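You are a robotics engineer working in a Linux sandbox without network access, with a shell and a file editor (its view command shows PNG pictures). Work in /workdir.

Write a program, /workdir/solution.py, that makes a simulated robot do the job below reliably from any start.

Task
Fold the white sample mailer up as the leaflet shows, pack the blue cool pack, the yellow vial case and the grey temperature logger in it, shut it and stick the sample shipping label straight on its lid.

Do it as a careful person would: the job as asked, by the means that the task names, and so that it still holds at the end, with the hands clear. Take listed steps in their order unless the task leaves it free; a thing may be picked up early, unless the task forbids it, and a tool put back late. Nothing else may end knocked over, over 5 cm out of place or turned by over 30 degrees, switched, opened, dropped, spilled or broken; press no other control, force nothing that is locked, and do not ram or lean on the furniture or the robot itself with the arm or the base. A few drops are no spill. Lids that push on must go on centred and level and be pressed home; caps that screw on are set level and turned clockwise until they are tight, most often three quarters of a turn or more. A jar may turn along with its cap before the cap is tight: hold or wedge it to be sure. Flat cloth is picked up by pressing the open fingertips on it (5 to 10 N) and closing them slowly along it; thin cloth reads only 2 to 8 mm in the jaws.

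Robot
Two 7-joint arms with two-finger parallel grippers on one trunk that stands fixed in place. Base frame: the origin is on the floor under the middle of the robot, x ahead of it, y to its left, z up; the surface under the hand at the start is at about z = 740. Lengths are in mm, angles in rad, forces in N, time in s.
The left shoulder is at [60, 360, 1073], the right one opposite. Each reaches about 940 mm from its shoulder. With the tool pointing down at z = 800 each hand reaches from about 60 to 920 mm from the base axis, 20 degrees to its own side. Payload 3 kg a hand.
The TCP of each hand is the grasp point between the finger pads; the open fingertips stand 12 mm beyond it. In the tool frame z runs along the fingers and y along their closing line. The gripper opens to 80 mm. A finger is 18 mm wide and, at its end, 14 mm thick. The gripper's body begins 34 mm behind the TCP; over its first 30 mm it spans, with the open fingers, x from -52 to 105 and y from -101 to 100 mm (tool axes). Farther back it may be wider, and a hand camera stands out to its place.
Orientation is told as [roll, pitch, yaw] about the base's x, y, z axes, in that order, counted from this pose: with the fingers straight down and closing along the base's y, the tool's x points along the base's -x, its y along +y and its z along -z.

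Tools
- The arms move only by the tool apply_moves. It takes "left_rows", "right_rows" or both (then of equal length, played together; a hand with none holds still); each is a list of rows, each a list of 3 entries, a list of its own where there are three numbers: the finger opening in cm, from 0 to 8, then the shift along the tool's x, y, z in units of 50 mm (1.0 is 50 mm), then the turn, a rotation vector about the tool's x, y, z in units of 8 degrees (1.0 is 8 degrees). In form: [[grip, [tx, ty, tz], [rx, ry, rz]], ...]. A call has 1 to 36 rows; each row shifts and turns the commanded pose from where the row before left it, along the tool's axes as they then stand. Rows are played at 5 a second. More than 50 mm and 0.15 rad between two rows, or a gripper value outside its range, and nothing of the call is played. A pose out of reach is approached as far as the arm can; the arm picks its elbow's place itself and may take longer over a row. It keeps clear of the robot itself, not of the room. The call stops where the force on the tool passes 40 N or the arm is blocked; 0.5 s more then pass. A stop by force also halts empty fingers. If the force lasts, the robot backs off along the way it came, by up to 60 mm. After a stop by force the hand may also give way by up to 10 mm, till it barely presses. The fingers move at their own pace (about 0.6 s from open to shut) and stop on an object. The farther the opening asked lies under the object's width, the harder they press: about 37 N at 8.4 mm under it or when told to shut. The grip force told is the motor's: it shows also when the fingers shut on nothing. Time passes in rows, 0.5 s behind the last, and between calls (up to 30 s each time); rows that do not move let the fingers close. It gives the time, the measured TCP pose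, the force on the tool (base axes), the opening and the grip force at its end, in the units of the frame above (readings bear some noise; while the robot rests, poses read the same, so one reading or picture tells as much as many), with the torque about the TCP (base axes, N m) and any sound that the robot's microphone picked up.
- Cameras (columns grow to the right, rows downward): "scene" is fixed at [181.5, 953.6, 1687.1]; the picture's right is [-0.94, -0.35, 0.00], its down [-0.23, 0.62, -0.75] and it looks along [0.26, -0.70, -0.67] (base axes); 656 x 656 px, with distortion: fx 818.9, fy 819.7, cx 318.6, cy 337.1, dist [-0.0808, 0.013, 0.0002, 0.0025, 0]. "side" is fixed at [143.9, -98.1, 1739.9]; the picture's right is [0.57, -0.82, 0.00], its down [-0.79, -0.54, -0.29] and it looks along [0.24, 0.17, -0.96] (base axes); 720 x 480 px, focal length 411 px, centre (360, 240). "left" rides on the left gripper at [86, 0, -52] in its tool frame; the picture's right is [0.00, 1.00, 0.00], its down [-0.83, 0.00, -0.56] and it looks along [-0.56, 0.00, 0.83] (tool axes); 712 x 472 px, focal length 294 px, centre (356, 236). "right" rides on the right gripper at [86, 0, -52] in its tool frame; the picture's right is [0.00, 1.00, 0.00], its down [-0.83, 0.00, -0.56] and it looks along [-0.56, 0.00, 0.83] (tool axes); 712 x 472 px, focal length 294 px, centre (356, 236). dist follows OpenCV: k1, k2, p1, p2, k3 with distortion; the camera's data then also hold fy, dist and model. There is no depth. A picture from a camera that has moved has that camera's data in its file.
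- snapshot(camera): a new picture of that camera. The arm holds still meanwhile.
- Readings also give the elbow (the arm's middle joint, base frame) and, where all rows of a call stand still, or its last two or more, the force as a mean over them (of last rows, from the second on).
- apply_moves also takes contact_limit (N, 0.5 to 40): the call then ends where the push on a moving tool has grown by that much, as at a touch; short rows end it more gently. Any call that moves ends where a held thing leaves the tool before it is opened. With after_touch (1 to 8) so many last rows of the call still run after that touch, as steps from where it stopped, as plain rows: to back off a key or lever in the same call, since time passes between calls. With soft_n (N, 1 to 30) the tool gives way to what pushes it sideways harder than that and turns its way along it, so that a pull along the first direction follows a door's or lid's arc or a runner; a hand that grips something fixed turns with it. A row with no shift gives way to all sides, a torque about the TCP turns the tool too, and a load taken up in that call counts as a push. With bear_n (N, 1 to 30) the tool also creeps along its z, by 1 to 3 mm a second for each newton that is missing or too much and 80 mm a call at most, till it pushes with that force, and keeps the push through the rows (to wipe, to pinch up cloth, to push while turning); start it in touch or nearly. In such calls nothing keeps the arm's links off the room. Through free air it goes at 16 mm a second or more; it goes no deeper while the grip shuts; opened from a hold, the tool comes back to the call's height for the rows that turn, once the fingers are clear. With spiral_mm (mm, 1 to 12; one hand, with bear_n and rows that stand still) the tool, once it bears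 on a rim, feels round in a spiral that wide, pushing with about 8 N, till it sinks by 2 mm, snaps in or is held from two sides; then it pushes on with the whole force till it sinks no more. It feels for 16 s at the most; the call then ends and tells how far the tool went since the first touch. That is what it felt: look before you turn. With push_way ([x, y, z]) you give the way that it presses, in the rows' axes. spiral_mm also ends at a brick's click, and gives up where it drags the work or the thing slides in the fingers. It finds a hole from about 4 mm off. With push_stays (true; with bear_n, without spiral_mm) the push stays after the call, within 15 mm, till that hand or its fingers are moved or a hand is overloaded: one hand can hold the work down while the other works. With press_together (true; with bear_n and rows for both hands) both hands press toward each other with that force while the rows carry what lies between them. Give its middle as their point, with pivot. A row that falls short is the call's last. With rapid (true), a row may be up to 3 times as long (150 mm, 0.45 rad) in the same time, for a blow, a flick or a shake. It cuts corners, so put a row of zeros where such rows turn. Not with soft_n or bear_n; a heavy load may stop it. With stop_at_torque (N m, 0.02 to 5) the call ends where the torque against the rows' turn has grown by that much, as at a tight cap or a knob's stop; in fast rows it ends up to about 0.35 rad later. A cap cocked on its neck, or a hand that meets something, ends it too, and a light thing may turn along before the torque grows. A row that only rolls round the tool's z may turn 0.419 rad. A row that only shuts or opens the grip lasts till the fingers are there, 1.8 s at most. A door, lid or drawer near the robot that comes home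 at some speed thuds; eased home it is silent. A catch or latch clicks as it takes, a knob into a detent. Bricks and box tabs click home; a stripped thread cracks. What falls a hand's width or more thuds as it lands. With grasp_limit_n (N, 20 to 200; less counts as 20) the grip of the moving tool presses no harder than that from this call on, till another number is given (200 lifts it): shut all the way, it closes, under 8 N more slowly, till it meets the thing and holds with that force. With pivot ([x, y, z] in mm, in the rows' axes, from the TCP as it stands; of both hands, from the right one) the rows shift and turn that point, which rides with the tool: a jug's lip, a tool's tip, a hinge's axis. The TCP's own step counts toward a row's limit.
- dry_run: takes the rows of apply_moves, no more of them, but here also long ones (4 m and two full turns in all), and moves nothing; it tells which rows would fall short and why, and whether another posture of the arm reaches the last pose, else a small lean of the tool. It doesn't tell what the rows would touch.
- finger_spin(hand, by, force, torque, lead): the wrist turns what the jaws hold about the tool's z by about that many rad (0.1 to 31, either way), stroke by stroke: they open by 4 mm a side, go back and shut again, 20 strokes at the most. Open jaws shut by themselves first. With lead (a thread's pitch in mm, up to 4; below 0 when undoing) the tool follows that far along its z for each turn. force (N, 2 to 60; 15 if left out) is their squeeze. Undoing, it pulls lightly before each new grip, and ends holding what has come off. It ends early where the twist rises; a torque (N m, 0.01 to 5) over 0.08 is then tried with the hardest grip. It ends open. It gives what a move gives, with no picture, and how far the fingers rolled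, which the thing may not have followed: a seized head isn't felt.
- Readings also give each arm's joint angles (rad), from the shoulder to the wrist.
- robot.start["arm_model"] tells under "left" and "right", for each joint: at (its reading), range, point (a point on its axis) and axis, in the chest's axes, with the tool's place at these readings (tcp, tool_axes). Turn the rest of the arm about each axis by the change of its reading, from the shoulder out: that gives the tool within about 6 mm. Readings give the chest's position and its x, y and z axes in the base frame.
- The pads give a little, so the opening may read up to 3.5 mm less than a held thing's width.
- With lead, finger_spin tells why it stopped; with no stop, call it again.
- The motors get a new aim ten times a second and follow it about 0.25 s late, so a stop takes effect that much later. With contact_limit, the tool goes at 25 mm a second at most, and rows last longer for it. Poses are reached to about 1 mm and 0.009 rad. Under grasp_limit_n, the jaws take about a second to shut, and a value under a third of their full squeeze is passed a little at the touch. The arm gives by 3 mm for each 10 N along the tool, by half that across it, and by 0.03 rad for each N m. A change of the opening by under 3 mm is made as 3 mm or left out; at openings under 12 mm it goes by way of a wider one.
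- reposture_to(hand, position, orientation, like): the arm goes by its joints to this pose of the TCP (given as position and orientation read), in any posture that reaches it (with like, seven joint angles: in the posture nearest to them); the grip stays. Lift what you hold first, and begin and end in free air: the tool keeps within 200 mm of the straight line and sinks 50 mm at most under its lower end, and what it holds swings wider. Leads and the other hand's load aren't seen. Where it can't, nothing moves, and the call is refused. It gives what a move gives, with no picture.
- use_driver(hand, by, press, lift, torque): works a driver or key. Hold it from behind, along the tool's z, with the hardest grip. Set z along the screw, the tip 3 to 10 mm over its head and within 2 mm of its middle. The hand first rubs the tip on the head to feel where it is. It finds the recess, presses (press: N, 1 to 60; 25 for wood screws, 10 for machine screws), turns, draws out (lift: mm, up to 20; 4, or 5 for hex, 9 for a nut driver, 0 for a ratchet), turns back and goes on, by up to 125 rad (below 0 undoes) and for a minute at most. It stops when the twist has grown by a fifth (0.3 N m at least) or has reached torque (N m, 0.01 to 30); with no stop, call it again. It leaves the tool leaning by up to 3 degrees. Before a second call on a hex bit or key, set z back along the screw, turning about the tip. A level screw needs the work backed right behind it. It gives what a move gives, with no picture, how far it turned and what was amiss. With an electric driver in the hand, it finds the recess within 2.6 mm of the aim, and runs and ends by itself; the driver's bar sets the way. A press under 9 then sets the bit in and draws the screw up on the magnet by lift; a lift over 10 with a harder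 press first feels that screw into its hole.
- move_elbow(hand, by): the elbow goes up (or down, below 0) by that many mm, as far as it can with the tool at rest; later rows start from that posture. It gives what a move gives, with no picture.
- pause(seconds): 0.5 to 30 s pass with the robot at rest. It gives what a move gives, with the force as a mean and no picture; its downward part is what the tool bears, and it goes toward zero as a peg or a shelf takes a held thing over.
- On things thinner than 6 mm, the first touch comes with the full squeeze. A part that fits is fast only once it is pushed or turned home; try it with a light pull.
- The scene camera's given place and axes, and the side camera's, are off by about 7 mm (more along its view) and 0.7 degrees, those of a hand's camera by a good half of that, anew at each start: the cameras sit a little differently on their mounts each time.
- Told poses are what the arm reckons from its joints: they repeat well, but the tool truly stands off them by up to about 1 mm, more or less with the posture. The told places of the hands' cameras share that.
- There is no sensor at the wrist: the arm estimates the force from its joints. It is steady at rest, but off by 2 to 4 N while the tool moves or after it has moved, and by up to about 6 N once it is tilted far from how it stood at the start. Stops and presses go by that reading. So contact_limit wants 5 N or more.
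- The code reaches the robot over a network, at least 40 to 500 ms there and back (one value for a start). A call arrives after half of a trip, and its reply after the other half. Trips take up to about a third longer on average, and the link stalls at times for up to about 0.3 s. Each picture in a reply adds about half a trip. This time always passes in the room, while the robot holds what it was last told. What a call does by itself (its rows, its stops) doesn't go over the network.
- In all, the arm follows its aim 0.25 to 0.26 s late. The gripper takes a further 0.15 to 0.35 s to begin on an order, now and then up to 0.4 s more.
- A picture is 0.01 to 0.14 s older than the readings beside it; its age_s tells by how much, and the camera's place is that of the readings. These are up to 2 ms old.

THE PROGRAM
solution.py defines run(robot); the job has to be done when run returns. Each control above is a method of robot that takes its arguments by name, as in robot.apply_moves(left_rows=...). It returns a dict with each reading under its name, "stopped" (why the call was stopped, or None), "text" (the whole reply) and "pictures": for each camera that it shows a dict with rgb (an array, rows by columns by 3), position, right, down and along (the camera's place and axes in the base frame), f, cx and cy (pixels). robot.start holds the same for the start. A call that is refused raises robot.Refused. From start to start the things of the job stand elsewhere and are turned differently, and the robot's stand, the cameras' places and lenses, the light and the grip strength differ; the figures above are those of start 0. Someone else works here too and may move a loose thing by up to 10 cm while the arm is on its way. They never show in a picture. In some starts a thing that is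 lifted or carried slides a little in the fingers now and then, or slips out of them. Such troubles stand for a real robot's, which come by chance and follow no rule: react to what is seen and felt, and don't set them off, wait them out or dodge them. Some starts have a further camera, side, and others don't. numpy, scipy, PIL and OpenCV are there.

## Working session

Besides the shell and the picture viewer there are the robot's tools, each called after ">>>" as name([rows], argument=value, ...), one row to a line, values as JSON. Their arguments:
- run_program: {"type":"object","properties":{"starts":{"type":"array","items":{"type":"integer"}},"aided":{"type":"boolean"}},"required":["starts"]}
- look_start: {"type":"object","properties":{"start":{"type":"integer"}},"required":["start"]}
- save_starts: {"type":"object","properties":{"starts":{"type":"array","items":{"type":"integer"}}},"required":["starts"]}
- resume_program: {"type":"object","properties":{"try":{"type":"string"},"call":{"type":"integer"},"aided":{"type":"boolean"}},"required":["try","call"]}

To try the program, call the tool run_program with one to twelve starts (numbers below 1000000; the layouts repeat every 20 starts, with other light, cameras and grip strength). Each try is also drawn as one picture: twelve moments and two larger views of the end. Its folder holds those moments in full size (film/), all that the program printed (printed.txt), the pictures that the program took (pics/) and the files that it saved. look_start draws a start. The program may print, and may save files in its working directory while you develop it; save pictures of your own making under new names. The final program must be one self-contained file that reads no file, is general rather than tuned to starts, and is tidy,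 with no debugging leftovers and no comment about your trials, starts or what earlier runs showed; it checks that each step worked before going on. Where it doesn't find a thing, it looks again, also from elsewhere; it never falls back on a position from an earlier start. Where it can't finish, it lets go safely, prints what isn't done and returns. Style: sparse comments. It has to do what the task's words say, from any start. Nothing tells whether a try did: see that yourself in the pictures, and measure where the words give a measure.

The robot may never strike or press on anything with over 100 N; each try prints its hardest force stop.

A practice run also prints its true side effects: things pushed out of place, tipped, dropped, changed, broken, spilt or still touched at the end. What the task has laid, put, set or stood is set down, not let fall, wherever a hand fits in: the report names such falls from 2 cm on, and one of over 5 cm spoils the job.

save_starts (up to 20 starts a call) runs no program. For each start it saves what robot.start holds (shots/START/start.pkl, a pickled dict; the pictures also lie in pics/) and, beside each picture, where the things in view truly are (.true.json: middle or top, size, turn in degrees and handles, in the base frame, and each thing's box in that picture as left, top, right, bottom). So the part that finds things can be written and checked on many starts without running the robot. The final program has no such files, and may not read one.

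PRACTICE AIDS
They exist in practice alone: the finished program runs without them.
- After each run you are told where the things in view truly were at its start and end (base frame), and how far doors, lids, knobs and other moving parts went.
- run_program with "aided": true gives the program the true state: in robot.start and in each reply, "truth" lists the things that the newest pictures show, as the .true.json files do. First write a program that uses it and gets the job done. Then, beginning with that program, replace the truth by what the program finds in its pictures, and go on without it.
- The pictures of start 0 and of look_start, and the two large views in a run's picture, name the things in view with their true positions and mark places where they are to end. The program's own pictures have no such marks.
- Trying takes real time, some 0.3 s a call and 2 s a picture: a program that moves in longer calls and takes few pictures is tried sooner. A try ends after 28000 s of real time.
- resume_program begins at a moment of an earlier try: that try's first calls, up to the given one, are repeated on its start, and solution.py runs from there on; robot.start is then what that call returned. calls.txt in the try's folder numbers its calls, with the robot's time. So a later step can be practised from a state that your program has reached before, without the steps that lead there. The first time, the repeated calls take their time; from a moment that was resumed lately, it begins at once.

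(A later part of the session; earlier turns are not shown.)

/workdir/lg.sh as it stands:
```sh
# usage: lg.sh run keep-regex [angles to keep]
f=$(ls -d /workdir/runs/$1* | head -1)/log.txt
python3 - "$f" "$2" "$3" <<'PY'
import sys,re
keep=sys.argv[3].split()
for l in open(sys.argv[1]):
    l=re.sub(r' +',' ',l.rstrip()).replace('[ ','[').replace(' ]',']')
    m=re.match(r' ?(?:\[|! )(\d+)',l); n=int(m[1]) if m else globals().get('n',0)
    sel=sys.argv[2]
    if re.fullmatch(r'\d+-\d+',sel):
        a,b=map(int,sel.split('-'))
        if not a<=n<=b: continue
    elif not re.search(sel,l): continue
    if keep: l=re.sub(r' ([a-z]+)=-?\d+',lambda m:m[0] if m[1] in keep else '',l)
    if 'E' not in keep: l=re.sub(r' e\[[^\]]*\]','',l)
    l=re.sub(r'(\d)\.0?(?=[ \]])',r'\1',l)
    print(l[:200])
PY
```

>>> run_program(starts=[12,5], aided=true)

```text
start 12: the program ran to its end; ended at 89 s after 33 calls; force stops 0; side effects: wm label is still touched; picture: runs/078_start12/film.png
truly, at the start (base frame, mm): white sample mailer middle [388.0, -9.0, 741.0], turned -87.0 degrees; blue cool pack middle [393.0, 365.0, 748.0], turned -131.0 degrees; white sample mailer inside top [392.0, -9.0, 743.0], turned -87.0 degrees; yellow vial case middle [517.0, 300.0, 749.0], turned 43.0 degrees; grey temperature logger middle [356.0, -286.0, 748.0], turned -38.0 degrees; sample shipping label middle [507.0, -257.0, 815.0], turned -81.0 degrees; label feeder middle [549.0, -250.0, 777.0], turned -81.0 degrees; mailer leaflet middle [791.0, 142.0, 873.0], turned -92.0 degrees; white sample mailer right lid wing middle [563.0, -104.0, 741.0], turned to 0.0 degrees (shut 90.0, open 0.0); white sample mailer right back ear middle [478.0, -120.0, 741.0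], turned to 0.0 degrees (shut 90.0, open 0.0); white sample mailer right inner wall middle [397.0, -195.0, 741.0], turned to 0.0 degrees (shut 90.0, open 0.0); white sample mailer right wall top middle [395.0, -164.0, 741.0], turned to 0.0 degrees (shut 90.0, open 0.0); white sample mailer right outer wall middle [394.0, -131.0, 741.0], turned to -0.0 degrees (shut 90.0, open 0.0); white sample mailer left lid wing middle [553.0, 102.0, 741.0], turned to 0.0 degrees (shut 90.0, open 0.0); white sample mailer lid middle [557.0, -1.0, 741.0], turned to -0.0 degrees (shut 90.0, open 0.0); white sample mailer left back ear middle [466.0, 110.0, 741.0], turned to 0.0 degrees (shut 90.0, open 0.0)
truly, at the end (base frame, mm): white sample mailer middle [388.0, -9.0, 741.0], turned -87.0 degrees; blue cool pack middle [393.0, 365.0, 748.0], turned -131.0 degrees; white sample mailer inside top [392.0, -9.0, 743.0], turned -87.0 degrees; yellow vial case middle [517.0, 300.0, 749.0], turned 43.0 degrees; grey temperature logger middle [356.0, -286.0, 748.0], turned -38.0 degrees; sample shipping label middle [480.0, 29.0, 857.0], turned -90.0 degrees; white sample mailer back wall middle [474.0, -5.0, 741.0], turned to -0.0 degrees (shut 90.0, open 0.0); white sample mailer left back ear middle [466.0, 110.0, 741.0], turned to 0.0 degrees (shut 90.0, open 0.0); white sample mailer left outer wall middle [382.0, 113.0, 741.0], turned to -0.0 degrees (shut 90.0, open 0.0); white sample mailer lid middle [557.0, -1.0, 741.0], turned to -0.0 degrees (shut 90.0, open 0.0); white sample mailer left lid wing middle [553.0, 102.0, 741.0], turned to 0.0 degrees (shut 90.0, open 0.0); white sample mailer left wall top middle [380.0, 146.0, 741.0], turned to 0.0 degrees (shut 90.0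, open 0.0); white sample mailer front wall middle [303.0, -13.0, 741.0], turned to 0.0 degrees (shut 90.0, open 0.0); white sample mailer right back ear middle [478.0, -120.0, 741.0], turned to 0.0 degrees (shut 90.0, open 0.0); white sample mailer left inner wall middle [379.0, 177.0, 741.0], turned to 0.0 degrees (shut 90.0, open 0.0); white sample mailer left front ear middle [298.0, 102.0, 741.0], turned to -0.0 degrees (shut 90.0, open 0.0)
truly, parts that move: white sample mailer right lid wing turns from 90 (shut) to 0 (open) degrees: 0 at the start, 0 to 0 on the way, 0 at the end; white sample mailer right back ear turns from 90 (shut) to 0 (open) degrees: 0 at the start, 0 to 0 on the way, 0 at the end; white sample mailer right inner wall turns from 90 (shut) to 0 (open) degrees: 0 at the start, 0 to 0 on the way, 0 at the end; white sample mailer right wall top turns from 90 (shut) to 0 (open) degrees: 0 at the start, 0 to 0 on the way, 0 at the end; white sample mailer right outer wall turns from 90 (shut) to 0 (open) degrees: -0 at the start, -0 to -0 on the way, -0 at the end; white sample mailer left lid wing turns from 90 (shut) to 0 (open) degrees: 0 at the start, 0 to 0 on the way, 0 at the end; white sample mailer lid turns from 90 (shut) to 0 (open) degrees: -0 at the start, -0 to -0 on the way, -0 at the end; white sample mailer left back ear turns from 90 (shut) to 0 (open) degrees: 0 at the start, 0 to 0 on the way, 0 at the end

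start 5: the program ran to its end; ended at 64 s after 33 calls; force stops 0; side effects: wm label is still touched; picture: runs/078_start5/film.png
truly, at the start (base frame, mm): white sample mailer middle [409.0, -113.0, 741.0], turned -84.0 degrees; blue cool pack middle [373.0, 233.0, 748.0], turned -92.0 degrees; white sample mailer inside top [413.0, -113.0, 743.0], turned -84.0 degrees; yellow vial case middle [599.0, 146.0, 749.0], turned 143.0 degrees; grey temperature logger middle [414.0, -431.0, 748.0], turned 45.0 degrees; sample shipping label middle [504.0, -383.0, 815.0], turned -67.0 degrees; white sample mailer left back ear middle [480.0, 10.0, 741.0], turned to 0.0 degrees (shut 90.0, open 0.0); white sample mailer left lid wing middle [567.0, 8.0, 741.0], turned to 0.0 degrees (shut 90.0, open 0.0); white sample mailer left wall top middle [392.0, 41.0, 741.0], turned to 0.0 degrees (shut 90.0, open 0.0); white sample mailer left outer wall middle [395.0, 9.0, 741.0], turned to -0.0 degrees (shut 90.0, open 0.0); white sample mailer left inner wall middle [388.0, 72.0, 741.0], turned to 0.0 degrees (shut 90.0, open 0.0); white sample mailer back wall middle [494.0, -104.0, 741.0], turned to -0.0 degrees (shut 90.0, open 0.0); label feeder middle [544.0, -367.0, 777.0], turned -67.0 degrees; white sample mailer lid middle [577.0, -95.0, 741.0], turned to -0.0 degrees (shut 90.0, open 0.0); white sample mailer left front ear middle [313.0, -8.0, 741.0], turned to -0.0 degrees (shut 90.0, open 0.0); white sample mailer tuck flap middle [657.0, -86.0, 741.0], turned to -0.0 degrees (shut 90.0, open 0.0)
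truly, at the end (base frame, mm): white sample mailer middle [409.0, -113.0, 741.0], turned -84.0 degrees; blue cool pack middle [373.0, 233.0, 748.0], turned -92.0 degrees; white sample mailer inside top [413.0, -113.0, 743.0], turned -84.0 degrees; yellow vial case middle [599.0, 146.0, 749.0], turned 143.0 degrees; grey temperature logger middle [414.0, -431.0, 748.0], turned 45.0 degrees; sample shipping label middle [518.0, -239.0, 987.0], turned -78.0 degrees; white sample mailer left inner wall middle [388.0, 72.0, 741.0], turned to 0.0 degrees (shut 90.0, open 0.0); white sample mailer left wall top middle [392.0, 41.0, 741.0], turned to 0.0 degrees (shut 90.0, open 0.0); white sample mailer left back ear middle [480.0, 10.0, 741.0], turned to 0.0 degrees (shut 90.0, open 0.0); label feeder middle [543.0, -367.0, 777.0], turned -67.0 degrees; white sample mailer left outer wall middle [395.0, 9.0, 741.0], turned to -0.0 degrees (shut 90.0, open 0.0); white sample mailer right back ear middle [505.0, -218.0, 741.0], turned to 0.0 degrees (shut 90.0, open 0.0); white sample mailer right outer wall middle [422.0, -235.0, 741.0], turned to -0.0 degrees (shut 90.0, open 0.0); white sample mailer right wall top middle [425.0, -267.0, 741.0], turned to 0.0 degrees (shut 90.0, open 0.0); white sample mailer right inner wall middle [429.0, -299.0, 741.0], turned to 0.0 degrees (shut 90.0, open 0.0); white sample mailer left lid wing middle [567.0, 8.0, 741.0], turned to 0.0 degrees (shut 90.0, open 0.0)
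truly, parts that move: white sample mailer left back ear turns from 90 (shut) to 0 (open) degrees: 0 at the start, 0 to 0 on the way, 0 at the end; white sample mailer left lid wing turns from 90 (shut) to 0 (open) degrees: 0 at the start, 0 to 0 on the way, 0 at the end; white sample mailer left wall top turns from 90 (shut) to 0 (open) degrees: 0 at the start, 0 to 0 on the way, 0 at the end; white sample mailer left outer wall turns from 90 (shut) to 0 (open) degrees: -0 at the start, -0 to -0 on the way, -0 at the end; white sample mailer left inner wall turns from 90 (shut) to 0 (open) degrees: 0 at the start, 0 to 0 on the way, 0 at the end; white sample mailer back wall turns from 90 (shut) to 0 (open) degrees: -0 at the start, -0 to -0 on the way, -0 at the end; white sample mailer lid turns from 90 (shut) to 0 (open) degrees: -0 at the start, -0 to -0 on the way, -0 at the end; white sample mailer left front ear turns from 90 (shut) to 0 (open) degrees: -0 at the start, -0 to -0 on the way, -0 at the end
```

```bash
cd /workdir; for d in 078_start12 078_start5; do echo $d; ./lg.sh $d "21-60" "E" | sed 's/| box.*LAB/LAB/'| cut -c1-170; done
```

```text
078_start12
[21 fly:290] r[-2.1 -19 280] e[-0 -0.7 0] F[1 1 -1] g80 LAB[-0.4 0.7 75] y-0 t0 z[74 76]
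 fly 22 r 2.1 1 -1.4 2.8 2.5 0.6 -3 -> 2.6 0.9 -2 2.9 1.8 0.5 -2.7 peel_label act
[24 fly:301] r[-0.2 -58.7 113.6] e[-0.2 -0.2 -0.2] F[1 1 1] g32 LAB[-0.4 0.7 75] y-0 t0 z[74 76]
[25 peel_label:1434] r[0.1 -34.8 88] e[0.1 -0.3 0.2] F[2 0 0] g32 LAB[-0.4 0.7 75] y-0 t0 z[74 76]
[26 peel_label:1435] r[-0.2 -33.4 94.4] e[-0.2 2.2 3.6] F[2 10 11] g0 LAB[0.1 3.6 84] y-0 t0 z[75 93]
[27 stroke:204] r[-0.4 -64.5 168.8] e[-0.4 -1 -0] F[1 1 0] g0 LAB[-0.5 -37.8 138] y-0 t50 z[107 168]
Q [2.3 0.9 -1.6 2.9 2.4 0.6 -3]
[28 fly:290] r[458 -35.7 279.7] e[0.4 -0.5 -0.3] F[2 1 1] g0 LAB[454 -8.9 248] y9 t51 z[217 279]
 fly 29 r 1.1 0.6 0 1.9 -1.6 0.9 0.9 -> 1 -0 -0.1 2.4 -1.6 0.7 0.6 inspect_label act
[31 fly:301] r[159.9 -33.2 141.6] e[-0.1 -0.7 0.1] F[1 1 1] g0 LAB[160 1.1 118] y0 t35 z[94 141]
[32 inspect_label:1444] l[59.6 10.2 247.1] e[-0.4 0.2 -0.2] F[-1 -1 1] g80 LAB[161 1.1 117] y0 t37 z[93 141]
INSPECT [2.2 -0.7 -3.7] 0.7696681007200077
Q [1 0.3 -0.1 2.4 -1.8 0.8 1]
078_start5
[21 fly:290] r[1.5 -20.6 279.8] e[0.4 -0.4 -0.2] F[1 0 0] g80 LAB[0.9 -1.4 75] y-0 t0 z[74 76]
 refused 21 reposture_to it found no way there; nothing moved peel_label act
 fly 23 r 1.4 -0.4 -1.6 2.7 2.4 0.2 1.6 -> 1 -0.7 -1 2.6 2.4 -0.4 1.7 peel_label act
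[25 fly:301] r[-0.2 -57.1 114.5] e[-0.2 1.4 0.7] F[-1 1 -1] g32 LAB[0.9 -1.4 75] y-0 t0 z[74 76]
[26 peel_label:1434] r[0 -34.4 87.8] e[0 0.1 -0] F[-1 -1 0] g32 LAB[0.9 -1.4 75] y-0 t0 z[74 76]
[27 peel_label:1435] r[-0.2 -35.3 90.1] e[-0.2 0.3 -0.7] F[-2 0 1] g3 LAB[0.9 6.2 80] y-1 t1 z[75 85]
[28 stroke:204] r[0.7 -64.3 168.6] e[0.7 -0.8 -0.2] F[0 1 -1] g0 LAB[1 -31.9 132] y-0 t50 z[102 163]
Q [1.1 -0.4 -1.3 2.7 2.4 0.1 1.7]
[29 fly:290] r[502.1 -109 279.6] e[0.6 -0.6 -0.4] F[-1 0 -4] g0 LAB[490 -79.9 242] y23 t51 z[212 273]
 refused 29 reposture_to it found no way there; nothing moved inspect_label act
 refused 30 reposture_to it found no way there; nothing moved inspect_label act
 refused 31 reposture_to it found no way there; nothing moved inspect_label act
 ! 33 right hand OOR: row 5 (row 5: joint 5, 7 at its end (1 is at the shoulder); short by 27 mm and 0.035 rad)
[33 fly:301] Jr5:-0.02 r[339.2 -70.6 280.2] e[179.2 -38.1 138.7] F[0 0 -2] g0 LAB[334 -35.9 247] y12 t45 z[219 276]
TROUBLE out of reach, approached as far as the arm can: row 5 (row 5: joint 5, 7 at its end (1 is at the shoulder); short by 27 mm and 0.035 rad)
```

```bash
cd /workdir; ls; wc -l src/*.py; cat mk.sh; nproc
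```

```text
__pycache__
arm.npy
arm.py
c1.py
data.py
dry.json
e1.py
e2.py
e3.py
e4.py
ed.py
eng.py
env.py
exp.py
f1.py
f2.py
f3.py
fake.py
fitarm.py
g1.py
g2.py
geo.py
ik.py
k1.py
k2.py
last.sh
lay.py
leaf.py
lg.sh
lib0.py
lid.sh
mk.sh
mont.py
old
pics
probe.py
probe2.py
probe3.py
q1.py
r.py
r_full.py
r_lid.py
r_shut.py
rect.py
res.py
runs
shots
solution.py
src
start0
sum.sh
summ.py
t1.py
t10.py
t11.py
t2.py
t3.py
t4.py
t5.py
t6.py
t7.py
t8.py
t9.py
top.py
v
x1.py
  121 src/cell.py
  320 src/core.py
  101 src/dev.py
   37 src/fit.py
  222 src/fold.py
   88 src/job.py
   92 src/label.py
   92 src/lid.py
  164 src/pack.py
  128 src/plan.py
  318 src/sight.py
 1683 total
cd /workdir; cat src/{core,sight,fit,cell,plan,fold,pack,lid,label,job,dev}.py > solution.py; [ -n "$1" ] && echo "$1" >> solution.py; python3 -m py_compile solution.py
2
```

```bash
cd /workdir; cat src/core.py
```

```text
import re
from functools import partial
from itertools import count, islice
from typing import Callable, NamedTuple

import cv2
import numpy as np
from scipy.ndimage import maximum_filter
from scipy.optimize import least_squares
from scipy.spatial.distance import cdist
from scipy.spatial.transform import Rotation

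HANDS = ('left', 'right')
X, Y, Z = np.eye(3)
DOWN = np.diag([-1.0, 1.0, -1.0])
TABLE = 740.0
TIP = 12.3
FREE_AIR = 280
SIDE = {'right': 1, 'left': -1}
OTHER = {'right': 'left', 'left': 'right'}
HINGE_V, HINGE_U, EAR_U, CARD = 56.5, 93.3, 90.5, 1.5


class Trouble(Exception):
    """A step went wrong in a way that another try may mend."""


class GiveUp(Exception):
    """The job can't be finished."""


def vec(*a):
    return np.array(a, float)


def unit(v):
    return np.asarray(v, float) / np.linalg.norm(v)


def rot(axis, deg):
    return Rotation.from_rotvec(unit(axis) * np.radians(deg)).as_matrix()


def sin(deg):
    return np.sin(np.radians(deg))


def cos(deg):
    return np.cos(np.radians(deg))


def wrap(deg, period=360):
    return (deg + period / 2) % period - period / 2


def span(a, b, step):
    return np.linspace(a, b, int(np.ceil(abs(b - a) / step)) + 1)


def tool(heading, lean=0, toward=0):
    """Fingers down, the camera toward `heading`, the wrist leaning by `lean` toward `toward`."""
    return rot([-sin(toward), cos(toward), 0], lean) @ rot(Z, heading - 180) @ DOWN


def sided(hand, heading, lean=0, toward=0):
    """A tool orientation told for the right hand, mirrored for the left."""
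    return tool(heading, lean, toward) if hand == 'right' else tool(180 - heading, lean, 180 - toward)


def split(R, hand):
    """A tool orientation as lean vector and heading, the heading kept inside the wrist's range."""
    up = -R[:, 2]
    axis = np.cross(Z, up)
    lean = axis * np.arctan2(np.linalg.norm(axis), up[2]) / max(np.linalg.norm(axis), 1e-9)
    x = Rotation.from_rotvec(-lean).apply(R[:, 0])
    middle = 105 if hand == 'left' else 255
    return np.append(lean, middle + wrap(np.degrees(np.arctan2(x[1], x[0])) - middle))


def join(s):
    return Rotation.from_rotvec(s[:3]).as_matrix() @ tool(s[3])


def at(point, R, grip, x=0, y=0):
    """The pose that puts the spot (x, y) of the fingertips' end face on `point`."""
    return vec(*point) - R @ vec(x, y, TIP), R, grip


def foot(point, R, grip):
    """The pose with the fingertips' middle over `point` and their lowest corner at its height."""
    drop = 9 * abs(R[2, 0]) + (grip / 2 + 14) * abs(R[2, 1])
    return at(vec(*point) + drop * Z, R, grip)


def against(point, normal, R, grip=0, finger=None, overlap=0):
    """The pose in which the fingertips, or the one farthest along `finger`, touch a panel's face at `point`."""
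    n = R.T @ normal
    half, y = (grip / 2 + 14, 0) if finger is None else (7, np.sign(R[:, 1] @ finger) * (grip / 2 + 7))
    return at(point + normal * (CARD + 9 * abs(n[0]) + half * abs(n[1]) + overlap * max(0, n[2])), R, grip, y=y)


def turned(pose, pivot, axis, deg, shift=(0, 0, 0)):
    Q = rot(axis, deg)
    return pivot + Q @ (pose[0] - pivot) + shift, Q @ pose[1], pose[2]


def moved(pose, *by):
    return pose[0] + by, pose[1], pose[2]


def raised(pose, by):
    return moved(pose, 0, 0, by)


def lifted(pose, height):
    return raised(pose, max(0, height - pose[0][2]))


def gripping(pose, grip):
    return pose[0], pose[1], grip


def apart(a, b):
    return np.linalg.norm(a[0] - b[0]) + 70 * np.linalg.norm(a[1] - b[1])


class Arms:
    """Moves the hands through poses (position, orientation, opening) given in a work frame on the table."""

    def __init__(self, robot):
        self.robot, self.read = robot, robot.start
        self.clicks, self.holder, self.pushes, self.trails = 0, None, {}, {h: [] for h in HANDS}
        self.frame(0, 0, 0)
        self.aim = {h: self.measured(h) for h in HANDS}
        self.grip = {h: self.opening(h) for h in HANDS}

    def measured(self, hand):
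        R = Rotation.from_euler('xyz', self.read[hand + '_orientation']).as_matrix() @ DOWN
        return vec(*self.read[hand + '_position']), R

    def opening(self, hand):
        return self.read[hand + '_opening']

    def sync(self, hand):
        self.aim[hand] = self.measured(hand)

    def miss(self, hand):
        return apart(self.aim[hand], self.measured(hand))

    def frame(self, x, y, yaw):
        self.origin, self.axes, self.yaw = vec(x, y, TABLE), rot(Z, yaw), yaw

    def local(self, p):
        return (np.asarray(p) - self.origin) @ self.axes

    def pose(self, hand):
        p, R = self.aim[hand]
        return self.local(p), self.axes.T @ R, self.grip[hand]

    def steps(self, paths, speed, turn):
        last = {h: self.aim[h] for h in paths}
        out = {h: [] for h in paths}
        for k in range(max(map(len, paths.values()))):
            legs, n = {}, 1
            for h, path in paths.items():
                p, R, grip = path[min(k, len(path) - 1)]
                p, R = self.origin + self.axes @ p, self.axes @ R
                a, b = split(last[h][1], h), split(R, h)
                if abs(wrap(b[3] - a[3])) < 15:
                    b[3] = a[3] + wrap(b[3] - a[3])
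                angle = np.degrees(np.linalg.norm(b[:3] - a[:3])) + abs(b[3] - a[3])
                n = max(n, int(np.ceil(5 * max(np.linalg.norm(p - last[h][0]) / speed, angle / turn) - 0.02)))
                legs[h] = last[h][0], p, a, b, grip
                last[h] = p, R
            for h, (p0, p, a, b, grip) in legs.items():
                out[h] += [(p0 + (p - p0) * t, join(a + (b - a) * t), grip) for t in np.arange(1, n + 1) / n]
        return out

    @staticmethod
    def rows(aim, steps):
        """The rows that lead from `aim` through the steps, and the aim that they leave."""
        (p, R), rows = aim, []
        for q, Q, grip in steps:
            shift, twist = R.T @ (q - p) / 50, Rotation.from_matrix(R.T @ Q).as_rotvec() / np.radians(8)
            shift, twist = shift / max(1, np.linalg.norm(shift) / 0.999), twist / max(1, np.linalg.norm(twist) / 1.07)
            rows.append([float(np.clip(grip / 10, 0, 8)), list(shift), list(twist)])
            p, R = p + R @ shift * 50, R @ Rotation.from_rotvec(twist * np.radians(8)).as_matrix()
        return rows, (p, R)

    def reaches(self, hand, path):
        (p, R), rows = self.aim[hand], []
        for q, Q, _ in self.steps({hand: path}, 600, 100)[hand]:
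            rows.append([8.0, list(R.T @ (q - p) / 50), list(Rotation.from_matrix(R.T @ Q).as_rotvec() / np.radians(8))])
            p, R = q, Q
        return 'short by' not in self.robot.dry_run(**{hand + '_rows': rows})['text']

    def go(self, *paths, **options):
        why = self.attempt(*paths, **options)
        if why:
            raise Trouble(why)

    def stroke(self, *paths, **options):
        """A folding move, which is of use even if the arm falls short of its end."""
        why = self.attempt(*paths, **options)
        if why and 'out of reach' not in why:
            raise Trouble(why)

    def attempt(self, paths, speed=200, turn=40, wait=0, loaded=False, **options):
        """Plays each hand's poses in step and returns why that stopped early, if it did."""
        paths = {h: [p] if isinstance(p, tuple) else p for h, p in paths.items()}
        steps = {h: s + s[-1:] * wait for h, s in self.steps(paths, speed, turn).items()}
        self.pushes = {h: n for h, n in self.pushes.items() if h not in paths}
        while any(steps.values()):
            rows = {}
            for h in paths:
                rows[h + '_rows'], self.aim[h] = self.rows(self.aim[h], steps[h][:36])
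                self.grip[h] = rows[h + '_rows'][-1][0] * 10
            self.read = self.robot.apply_moves(**rows, **options)
            self.clicks += str(self.read.get('heard') or '').count('click')
            why, short = self.read['stopped'], re.search(r'out of reach.*', self.read['text'])
            if short and not why and max(map(self.miss, paths)) > 12:
                why = short[0]
            row = re.search(r'row (\d+)', why or '')
            played = int(row[1]) if row else 36
            for h in paths:
                self.remember(h, steps[h][:played], speed >= 100)
                steps[h] = steps[h][played:]
                if why or short or 'bear_n' in options:
                    self.sync(h)
            for h in HANDS:
                if self.read['stopped'] and h not in paths:
                    self.restore(h, why)
            if why and (loaded or 'left the tool' not in why):
                return why

    def restore(self, hand, why):
        """A stop makes the idle hand slack too; it takes up its place or its push again."""
        pose = self.pose(hand)
        self.sync(hand)
        if hand in self.pushes:
            self.bear(hand, self.pushes[hand])
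        elif f'{hand} hand' not in why and np.linalg.norm(pose[0] - self.pose(hand)[0]) > 2:
            self.attempt({hand: pose}, 15)

    def remember(self, hand, steps, free):
        """Keeps the way by which a hand came down from free air, without its loops."""
        trail = self.trails[hand]
        for p, R, grip in steps:
            near = [k for k, (q, Q, _) in enumerate(trail) if apart((p, R), (q, Q)) < 8]
            if free and p[2] > TABLE + 135:
                trail[:] = [(p, R, grip)]
            elif near:
                q, Q, before = trail[near[0]]
                trail[near[0]:] = [(q, Q, max(grip, before))]
            else:
                trail.append((p, R, grip))

    def back_out(self, hand):
        for p, R, grip in self.trails[hand][::-1]:
            pose = self.local(p), self.axes.T @ R, max(grip, self.grip[hand])
            self.stroke({hand: pose}, 60, wait=3 * (grip > self.grip[hand] + 8))

    def wound(self, hand):
        shoulder, _, upper, _, fore, bend, _ = self.read[hand + '_joint angles']
        return abs(shoulder) > 1.5 or max(abs(upper), abs(fore)) > 1.25 or bend < -0.1

    def postures(self, hand, pose):
        """Joint angles for a pose, those with the elbow up and the joints far from their ends first."""
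        model, found = self.robot.start['arm_model'][hand], []
        p, R = self.origin + self.axes @ pose[0] - self.robot.start['chest position'], self.axes @ pose[1]
        low, high = np.transpose(model['range'])

        def error(q):
            Q, t = np.eye(3), np.zeros(3)
            for axis, point, angle in zip(model['axis'], model['point'], q - model['at']):
                point, turn = Q @ point + t, rot(Q @ axis, np.degrees(angle))
                Q, t = turn @ Q, turn @ (t - point) + point
            return np.r_[(Q @ model['tcp'] + t - p) / 10, 10 * (Q @ np.transpose(model['tool_axes']) - R).ravel(),
                         0.3 * q[2], 2 * np.maximum(0, 0.55 - np.minimum(q - low, high - q))]

        seeds = [(0.5, 0.2, 0, 2.4, fore, 0.5, roll) for fore in (-2, 0, 2) for roll in (-2.5, 0.5)]
        for fit in sorted((least_squares(error, seed, bounds=(low, high), max_nfev=30) for seed in seeds), key=lambda fit: fit.cost):
            if np.abs(fit.fun[:12]).max() < 0.5 and all(np.abs(fit.x - q).max() > 0.8 for q in found):
                found.append(fit.x)
        return found

    def fly(self, hand, *path):
        """Goes by the joints to free air above a path's first pose, in a posture that suits the path, and sinks to it."""
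        above = lifted(path[0], FREE_AIR)
        self.attempt({hand: lifted(self.pose(hand), FREE_AIR)})
        for like in self.postures(hand, path[-1])[:3]:
            try:
                self.read = self.robot.reposture_to(hand=hand, position=list(self.origin + self.axes @ above[0]), like=list(like),
                                                    orientation=list(Rotation.from_matrix(self.axes @ above[1] @ DOWN).as_euler('xyz')))
            except self.robot.Refused:
                continue
            self.sync(hand)
            self.trails[hand].clear()
            if self.reaches(hand, path):
                break
        self.go({hand: [above, path[0]]})

    def bear(self, hand, newtons):
        """Pushes down where the hand stands, and goes on pushing till it is moved."""
        pose = self.pose(hand)
        self.go({hand: pose}, wait=8, bear_n=newtons, push_way=list(-pose[1][2]), push_stays=True)
        self.pushes[hand] = newtons

    def press(self, hand, newtons):
        """Sinks a hand that nearly touches till it pushes down with about that force."""
        for _ in range(5):
            lack = newtons - self.read[hand + '_force'][2]
            if abs(lack) < 2.5:
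                break
            self.go({hand: raised(self.pose(hand), -np.clip(lack / 2.8, -4, 5))}, 10, wait=2)

    def ease(self, hand, rise=24):
        self.go({hand: raised(self.pose(hand), rise)}, 25)
        self.sync(hand)
        self.holder = None
```

```bash
cd /workdir; cat src/cell.py src/label.py
```

```text
SURE = 0.62
VANTAGES = [(x, y, heading) for heading in (0, -70) for x, y in ((600, 270), (460, 420), (440, 150), (640, 120))]


class Cell(Arms):
    """The arms, and what their cameras have shown of the bench."""

    def __init__(self, robot):
        super().__init__(robot)
        self.mount = {h: np.zeros(6) for h in HANDS}
        self.box = {'x': 520, 'y': 0, 'yaw': -90, **dict.fromkeys(MAILER.crease, 0)}
        self.places, self.locked, self.packed = {}, set(), set()
        self.edge = self.leaflet = self.feeder = self.start = self.home = None
        self.labelled, self.pressed, self.seen = False, None, None

    def snap(self, hand):
        return View(self.robot.snapshot(camera=hand)['pictures'][hand], hand, self.opening(hand), self.mount)

    def travel(self, poses, height):
        """Up to a height and on to each hand's pose; an arm that is or gets wound up goes there by its joints."""
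        straight = {h: [lifted(self.pose(h), height), poses[h]] for h in poses if not self.wound(h)}
        if straight:
            self.attempt(straight)
        for hand, pose in poses.items():
            if self.wound(hand) or apart(self.pose(hand), pose) > 12:
                self.fly(hand, pose)

    def overview(self, x=520, y=390, heading=0):
        self.frame(x, 0, -90)
        self.travel({h: at((SIDE[h] * y, 0, 300), sided(h, heading, 8, 180), 80) for h in HANDS}, 300)
        return [self.snap(h) for h in HANDS]

    def seek(self, what, finder, views, enough):
        """Runs a finder on the pictures, and on new ones from other vantages till it is sure enough."""
        for vantage in [None] + VANTAGES:
            worth, state = finder(self.overview(*vantage) if vantage else views)
            if worth > enough:
                return state
        raise GiveUp(f'the {what} is nowhere to be seen')

    def survey(self):
        """Finds the blank, calibrates the hand cameras on it, and finds all else."""
        views = self.overview()
        self.box = self.seek('mailer', lambda views: locate(MAILER, self.box, views, (230, 260), np.arange(0, 360, 6), 14), views, 0.4)
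        middle = placed(70 * Y, spot(self.box))
        for hand in HANDS:
            self.frame(*middle[:2], -90)
            for a in (45, -45, -135):
                self.go({hand: at((SIDE[hand] * 70 * cos(a), 70 * sin(a), 220), sided(hand, a), 80)})
                views.append(self.snap(hand))
            self.go({hand: at((SIDE[hand] * 330, -60, 300), sided(hand, 0), 80)})
        self.box = refine(MAILER, self.box, views, PLACE, (12, 9, 5, 3, 2, 2), self.mount)
        if min(merit(MAILER, self.box, [view]) for view in views[2:]) < 0.55:
            self.mount = {h: np.zeros(6) for h in HANDS}
            raise Trouble('the pictures of the blank disagree')
        self.edge = self.seek('bench edge', lambda views: locate(BENCH, dict(x=380, y=0, yaw=-90), views, (190, 0), (-3, 0, 3), 4), views[:2], 0.4)['x']
        behind = dict(x=self.edge + 450, y=0, yaw=-90)
        self.leaflet = self.seek('leaflet', lambda views: locate(LEAFLET, behind, views, (120, 300), range(-8, 9, 4), 10), views, 0.33)
        self.feeder = self.seek('label', lambda views: discover(FEEDER, views, self.edge), views, 0.55)
        self.find_items(views)

    def find_items(self, views=None):
        views = views or self.overview()
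        for name in ITEMS:
            if name not in {*self.places, *self.packed}:
                self.places[name] = self.seek(name, lambda views: discover(ITEMS[name], views, self.edge), views, 0.72)

    def both_sides(self):
        x, y, yaw = spot(self.box)
        self.frame(max(x, 425), y, yaw if abs(wrap(yaw + 90)) < 12 else -90)
        self.travel({h: at((SIDE[h] * 135, -20, 200), sided(h, -20, 20, -20), 80) for h in HANDS}, 200)
        return [self.snap(h) for h in HANDS]

    def look(self, expected=None):
        """Measures the mailer's place and creases and sees what lies in it; the work frame is then the mailer's."""
        expected, views = expected or {}, self.both_sides()
        worth, box = fit_mailer(self.box, views, expected, 14, 4)
        if worth < SURE:
            box = fit_mailer(self.box, views + self.overview(), expected, 154, 40)[1]
            self.box.update({k: box[k] for k in PLACE})
            views = self.both_sides()
            worth, box = fit_mailer(self.box, views, expected, 14, 4)
        if worth < SURE:
            worth, box = fit_mailer(box, views, {name: box[name] for name in MAILER.crease}, 14, 4)
        if worth < 0.45:
            raise GiveUp('the mailer is not to be made out')
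        self.box = box
        self.frame(*spot(box))
        self.seen = self.read
        if box['lid'] > 80:
            self.labelled = printed_on(spot(box), LABEL_U, LID_TOP, views)
        elif len(self.locked) == 2:
            self.packed |= {name for name in ITEMS if name not in self.places and lies_in(box, ITEMS[name], views)}

    @property
    def looking(self):
        return self.seen is self.read

    def glance(self, hand):
        """Makes sure on the way down that the mailer still lies where it did."""
        self.sync(hand)
        view = self.snap(hand)
        good, seen = agreement(MAILER, self.box, view, MAILER.edges(self.box, view))
        if (good * seen).sum() < 0.45 * seen.sum():
            raise Trouble('the mailer is not where it was')

    def retreat(self):
        """Draws both hands back by the way they came, the one that holds the card last, or else straight up."""
        for hand in sorted(HANDS, key=lambda h: h in self.pushes or h == self.holder):
            try:
                self.back_out(hand)
            except Trouble:
                p, R, _ = self.pose(hand)
                grip = min(self.opening(hand) + 16, 80)
                self.attempt({hand: (p, R, grip)}, wait=3)
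                self.attempt({hand: (p - 60 * R[:, 2], R, grip)}, 40)
            self.attempt({hand: lifted(self.pose(hand), 200)}, 100)
        self.holder = None


LABEL_U, LID_TOP, LID_SLOPE = 20, 59.5, 2.5
SLANT, SAG, HANGING = tool(0, 58, -90), rot(X, -37), vec(0, 32.4, -24)


def label_pose(u, v, z, grip=0):
    return at((u, v, z), SLANT, grip)


def printed_on(place, u, z, views):
    """Whether the label's print shows at both ends of the place where it should lie."""
    ends = [np.stack(np.meshgrid(np.arange(u - 28, u + 28), np.arange(v - 12, v + 12), [z]), -1)[:, :, 0] for v in (-23, 26)]
    return any(min(view.ink(placed(end, place)) for end in ends) > 0.07 for view in views)


def peel_label(cell):
    """Pinches the label's free end and draws it off the feeder, if it is still there."""
    def peeling(v, z, grip=0):
        return at((0, v, z), tool(0, 44, -90), grip)

    cell.travel({'left': aside('left', -90)}, 200)
    cell.frame(*spot(cell.feeder))
    cell.travel({'right': at((0, -20, 190), tool(-90), 80)}, 200)
    cell.sync('right')
    view = cell.snap('right')
    cell.feeder = locate(FEEDER, cell.feeder, [view], (105, 105), range(-30, 31, 6))[1]
    cell.frame(*spot(cell.feeder))
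    if printed_on(spot(cell.feeder), 0, 75, [view]):
        cell.fly('right', peeling(-50, 105, 32), peeling(-27, 79), peeling(-55, 115))
        cell.sync('right')
        cell.go({'right': peeling(-26, 79, 32)}, 40)
        cell.go({'right': peeling(-27, 82)}, wait=4, grasp_limit_n=25)
        cell.stroke({'right': [peeling(-40, 90), peeling(-55, 115), peeling(-55, 160)]}, 40)


def inspect_label(cell):
    """Shows the label to the left camera; gives a function that corrects a pose for how it hangs in the fingers."""
    shown = label_pose(160, -22, 135)
    cell.frame(*spot(cell.box))
    cell.fly('right', shown, label_pose(LABEL_U, -25, 100))
    cell.go({'left': at((60, 10, 235), tool(180), 80)})
    views, plane = [cell.snap('left')], (placed(shown[0] + HANGING, spot(cell.box)), cell.axes @ SAG)
    found = [refine(LABEL, dict(x=x, y=y, yaw=yaw, plane=plane), views, PLACE) for x in (0, -8, 8) for y in (0, -8, 8) for yaw in (0, -10, 10)]
    best = max(found, key=lambda state: merit(LABEL, state, views))
    if merit(LABEL, best, views) < 0.6:
        raise Trouble('the label is not in the hand')
    print('INSPECT', vec(*spot(best)), merit(LABEL, best, views))
    off, turn = SAG @ vec(best['x'], best['y'], 0), best['yaw'] * (abs(best['yaw']) > 2.5)
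    return lambda pose: turned(pose, pose[0] + HANGING + off, SAG[:, 2], -turn, -off)


def lay_label(cell):
    """Lays the label's far end on the lid and pins it there, so that the glue lets go of the finger."""
    def laying(v, z, grip=0):
        return corrected(label_pose(LABEL_U, v, LID_TOP + z, grip))

    def pinning(u, v, z):
        return foot((u, v, z), tool(-30, 55, 150), 0)

    peel_label(cell)
    corrected = inspect_label(cell)
    cell.go({'left': [at((-120, 10, 235), tool(180), 0), pinning(-150, 20, 150)]}, 120)
    cell.glance('left')
    for pin in (18, 12, 22):
        cell.go({'right': laying(-22, 80)}, 120, wait=3)
        cell.go({'right': [laying(*p) for p in ((-19, 46), (-20, 39), (-23, 29), (-25, 21), (-26, 16))]}, 30)
        cell.go({'left': [pinning(-30, pin, 90), pinning(LABEL_U, pin, 72)]}, 100)
        cell.go({'left': pinning(LABEL_U, pin, LID_TOP + 1)}, 12)
        cell.bear('left', 12)
        cell.go({'right': laying(-26, 19, 12)}, wait=3)
        cell.attempt({'right': [laying(v, z, 12) for v, z in ((-32, 20), (-42, 20), (-62, 23))]}, 12)
        cell.ease('left')
        cell.go({'left': pinning(-70, 20, 130)}, 100)
        if printed_on(spot(cell.box), LABEL_U, LID_TOP, [cell.snap('left')]):
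            break
        cell.go({'right': laying(-62, 60)}, 60)
    cell.go({'right': [laying(-80, 60, 12), at((200, -40, 200), tool(0), 12)]}, 100)


def press_label(cell):
    """Dabs the label down from its far end to its near one, along the middle and then along both sides."""
    def dab(v, z):
        return at((LABEL_U, v, LID_TOP + v * sin(LID_SLOPE) + z), tool(-90, LID_SLOPE, -90), grip)

    cell.travel({'left': aside('left', -90)}, 200)
    for grip in (0, 38):
        cell.go({'right': dab(32, 15)}, 120, wait=3)
        for v in span(32, -32, 10):
            cell.go({'right': [dab(v, 4), dab(v, -5)]}, 15, wait=2)
            cell.go({'right': dab(v, 4)}, 30)
    cell.pressed = spot(cell.box)
```

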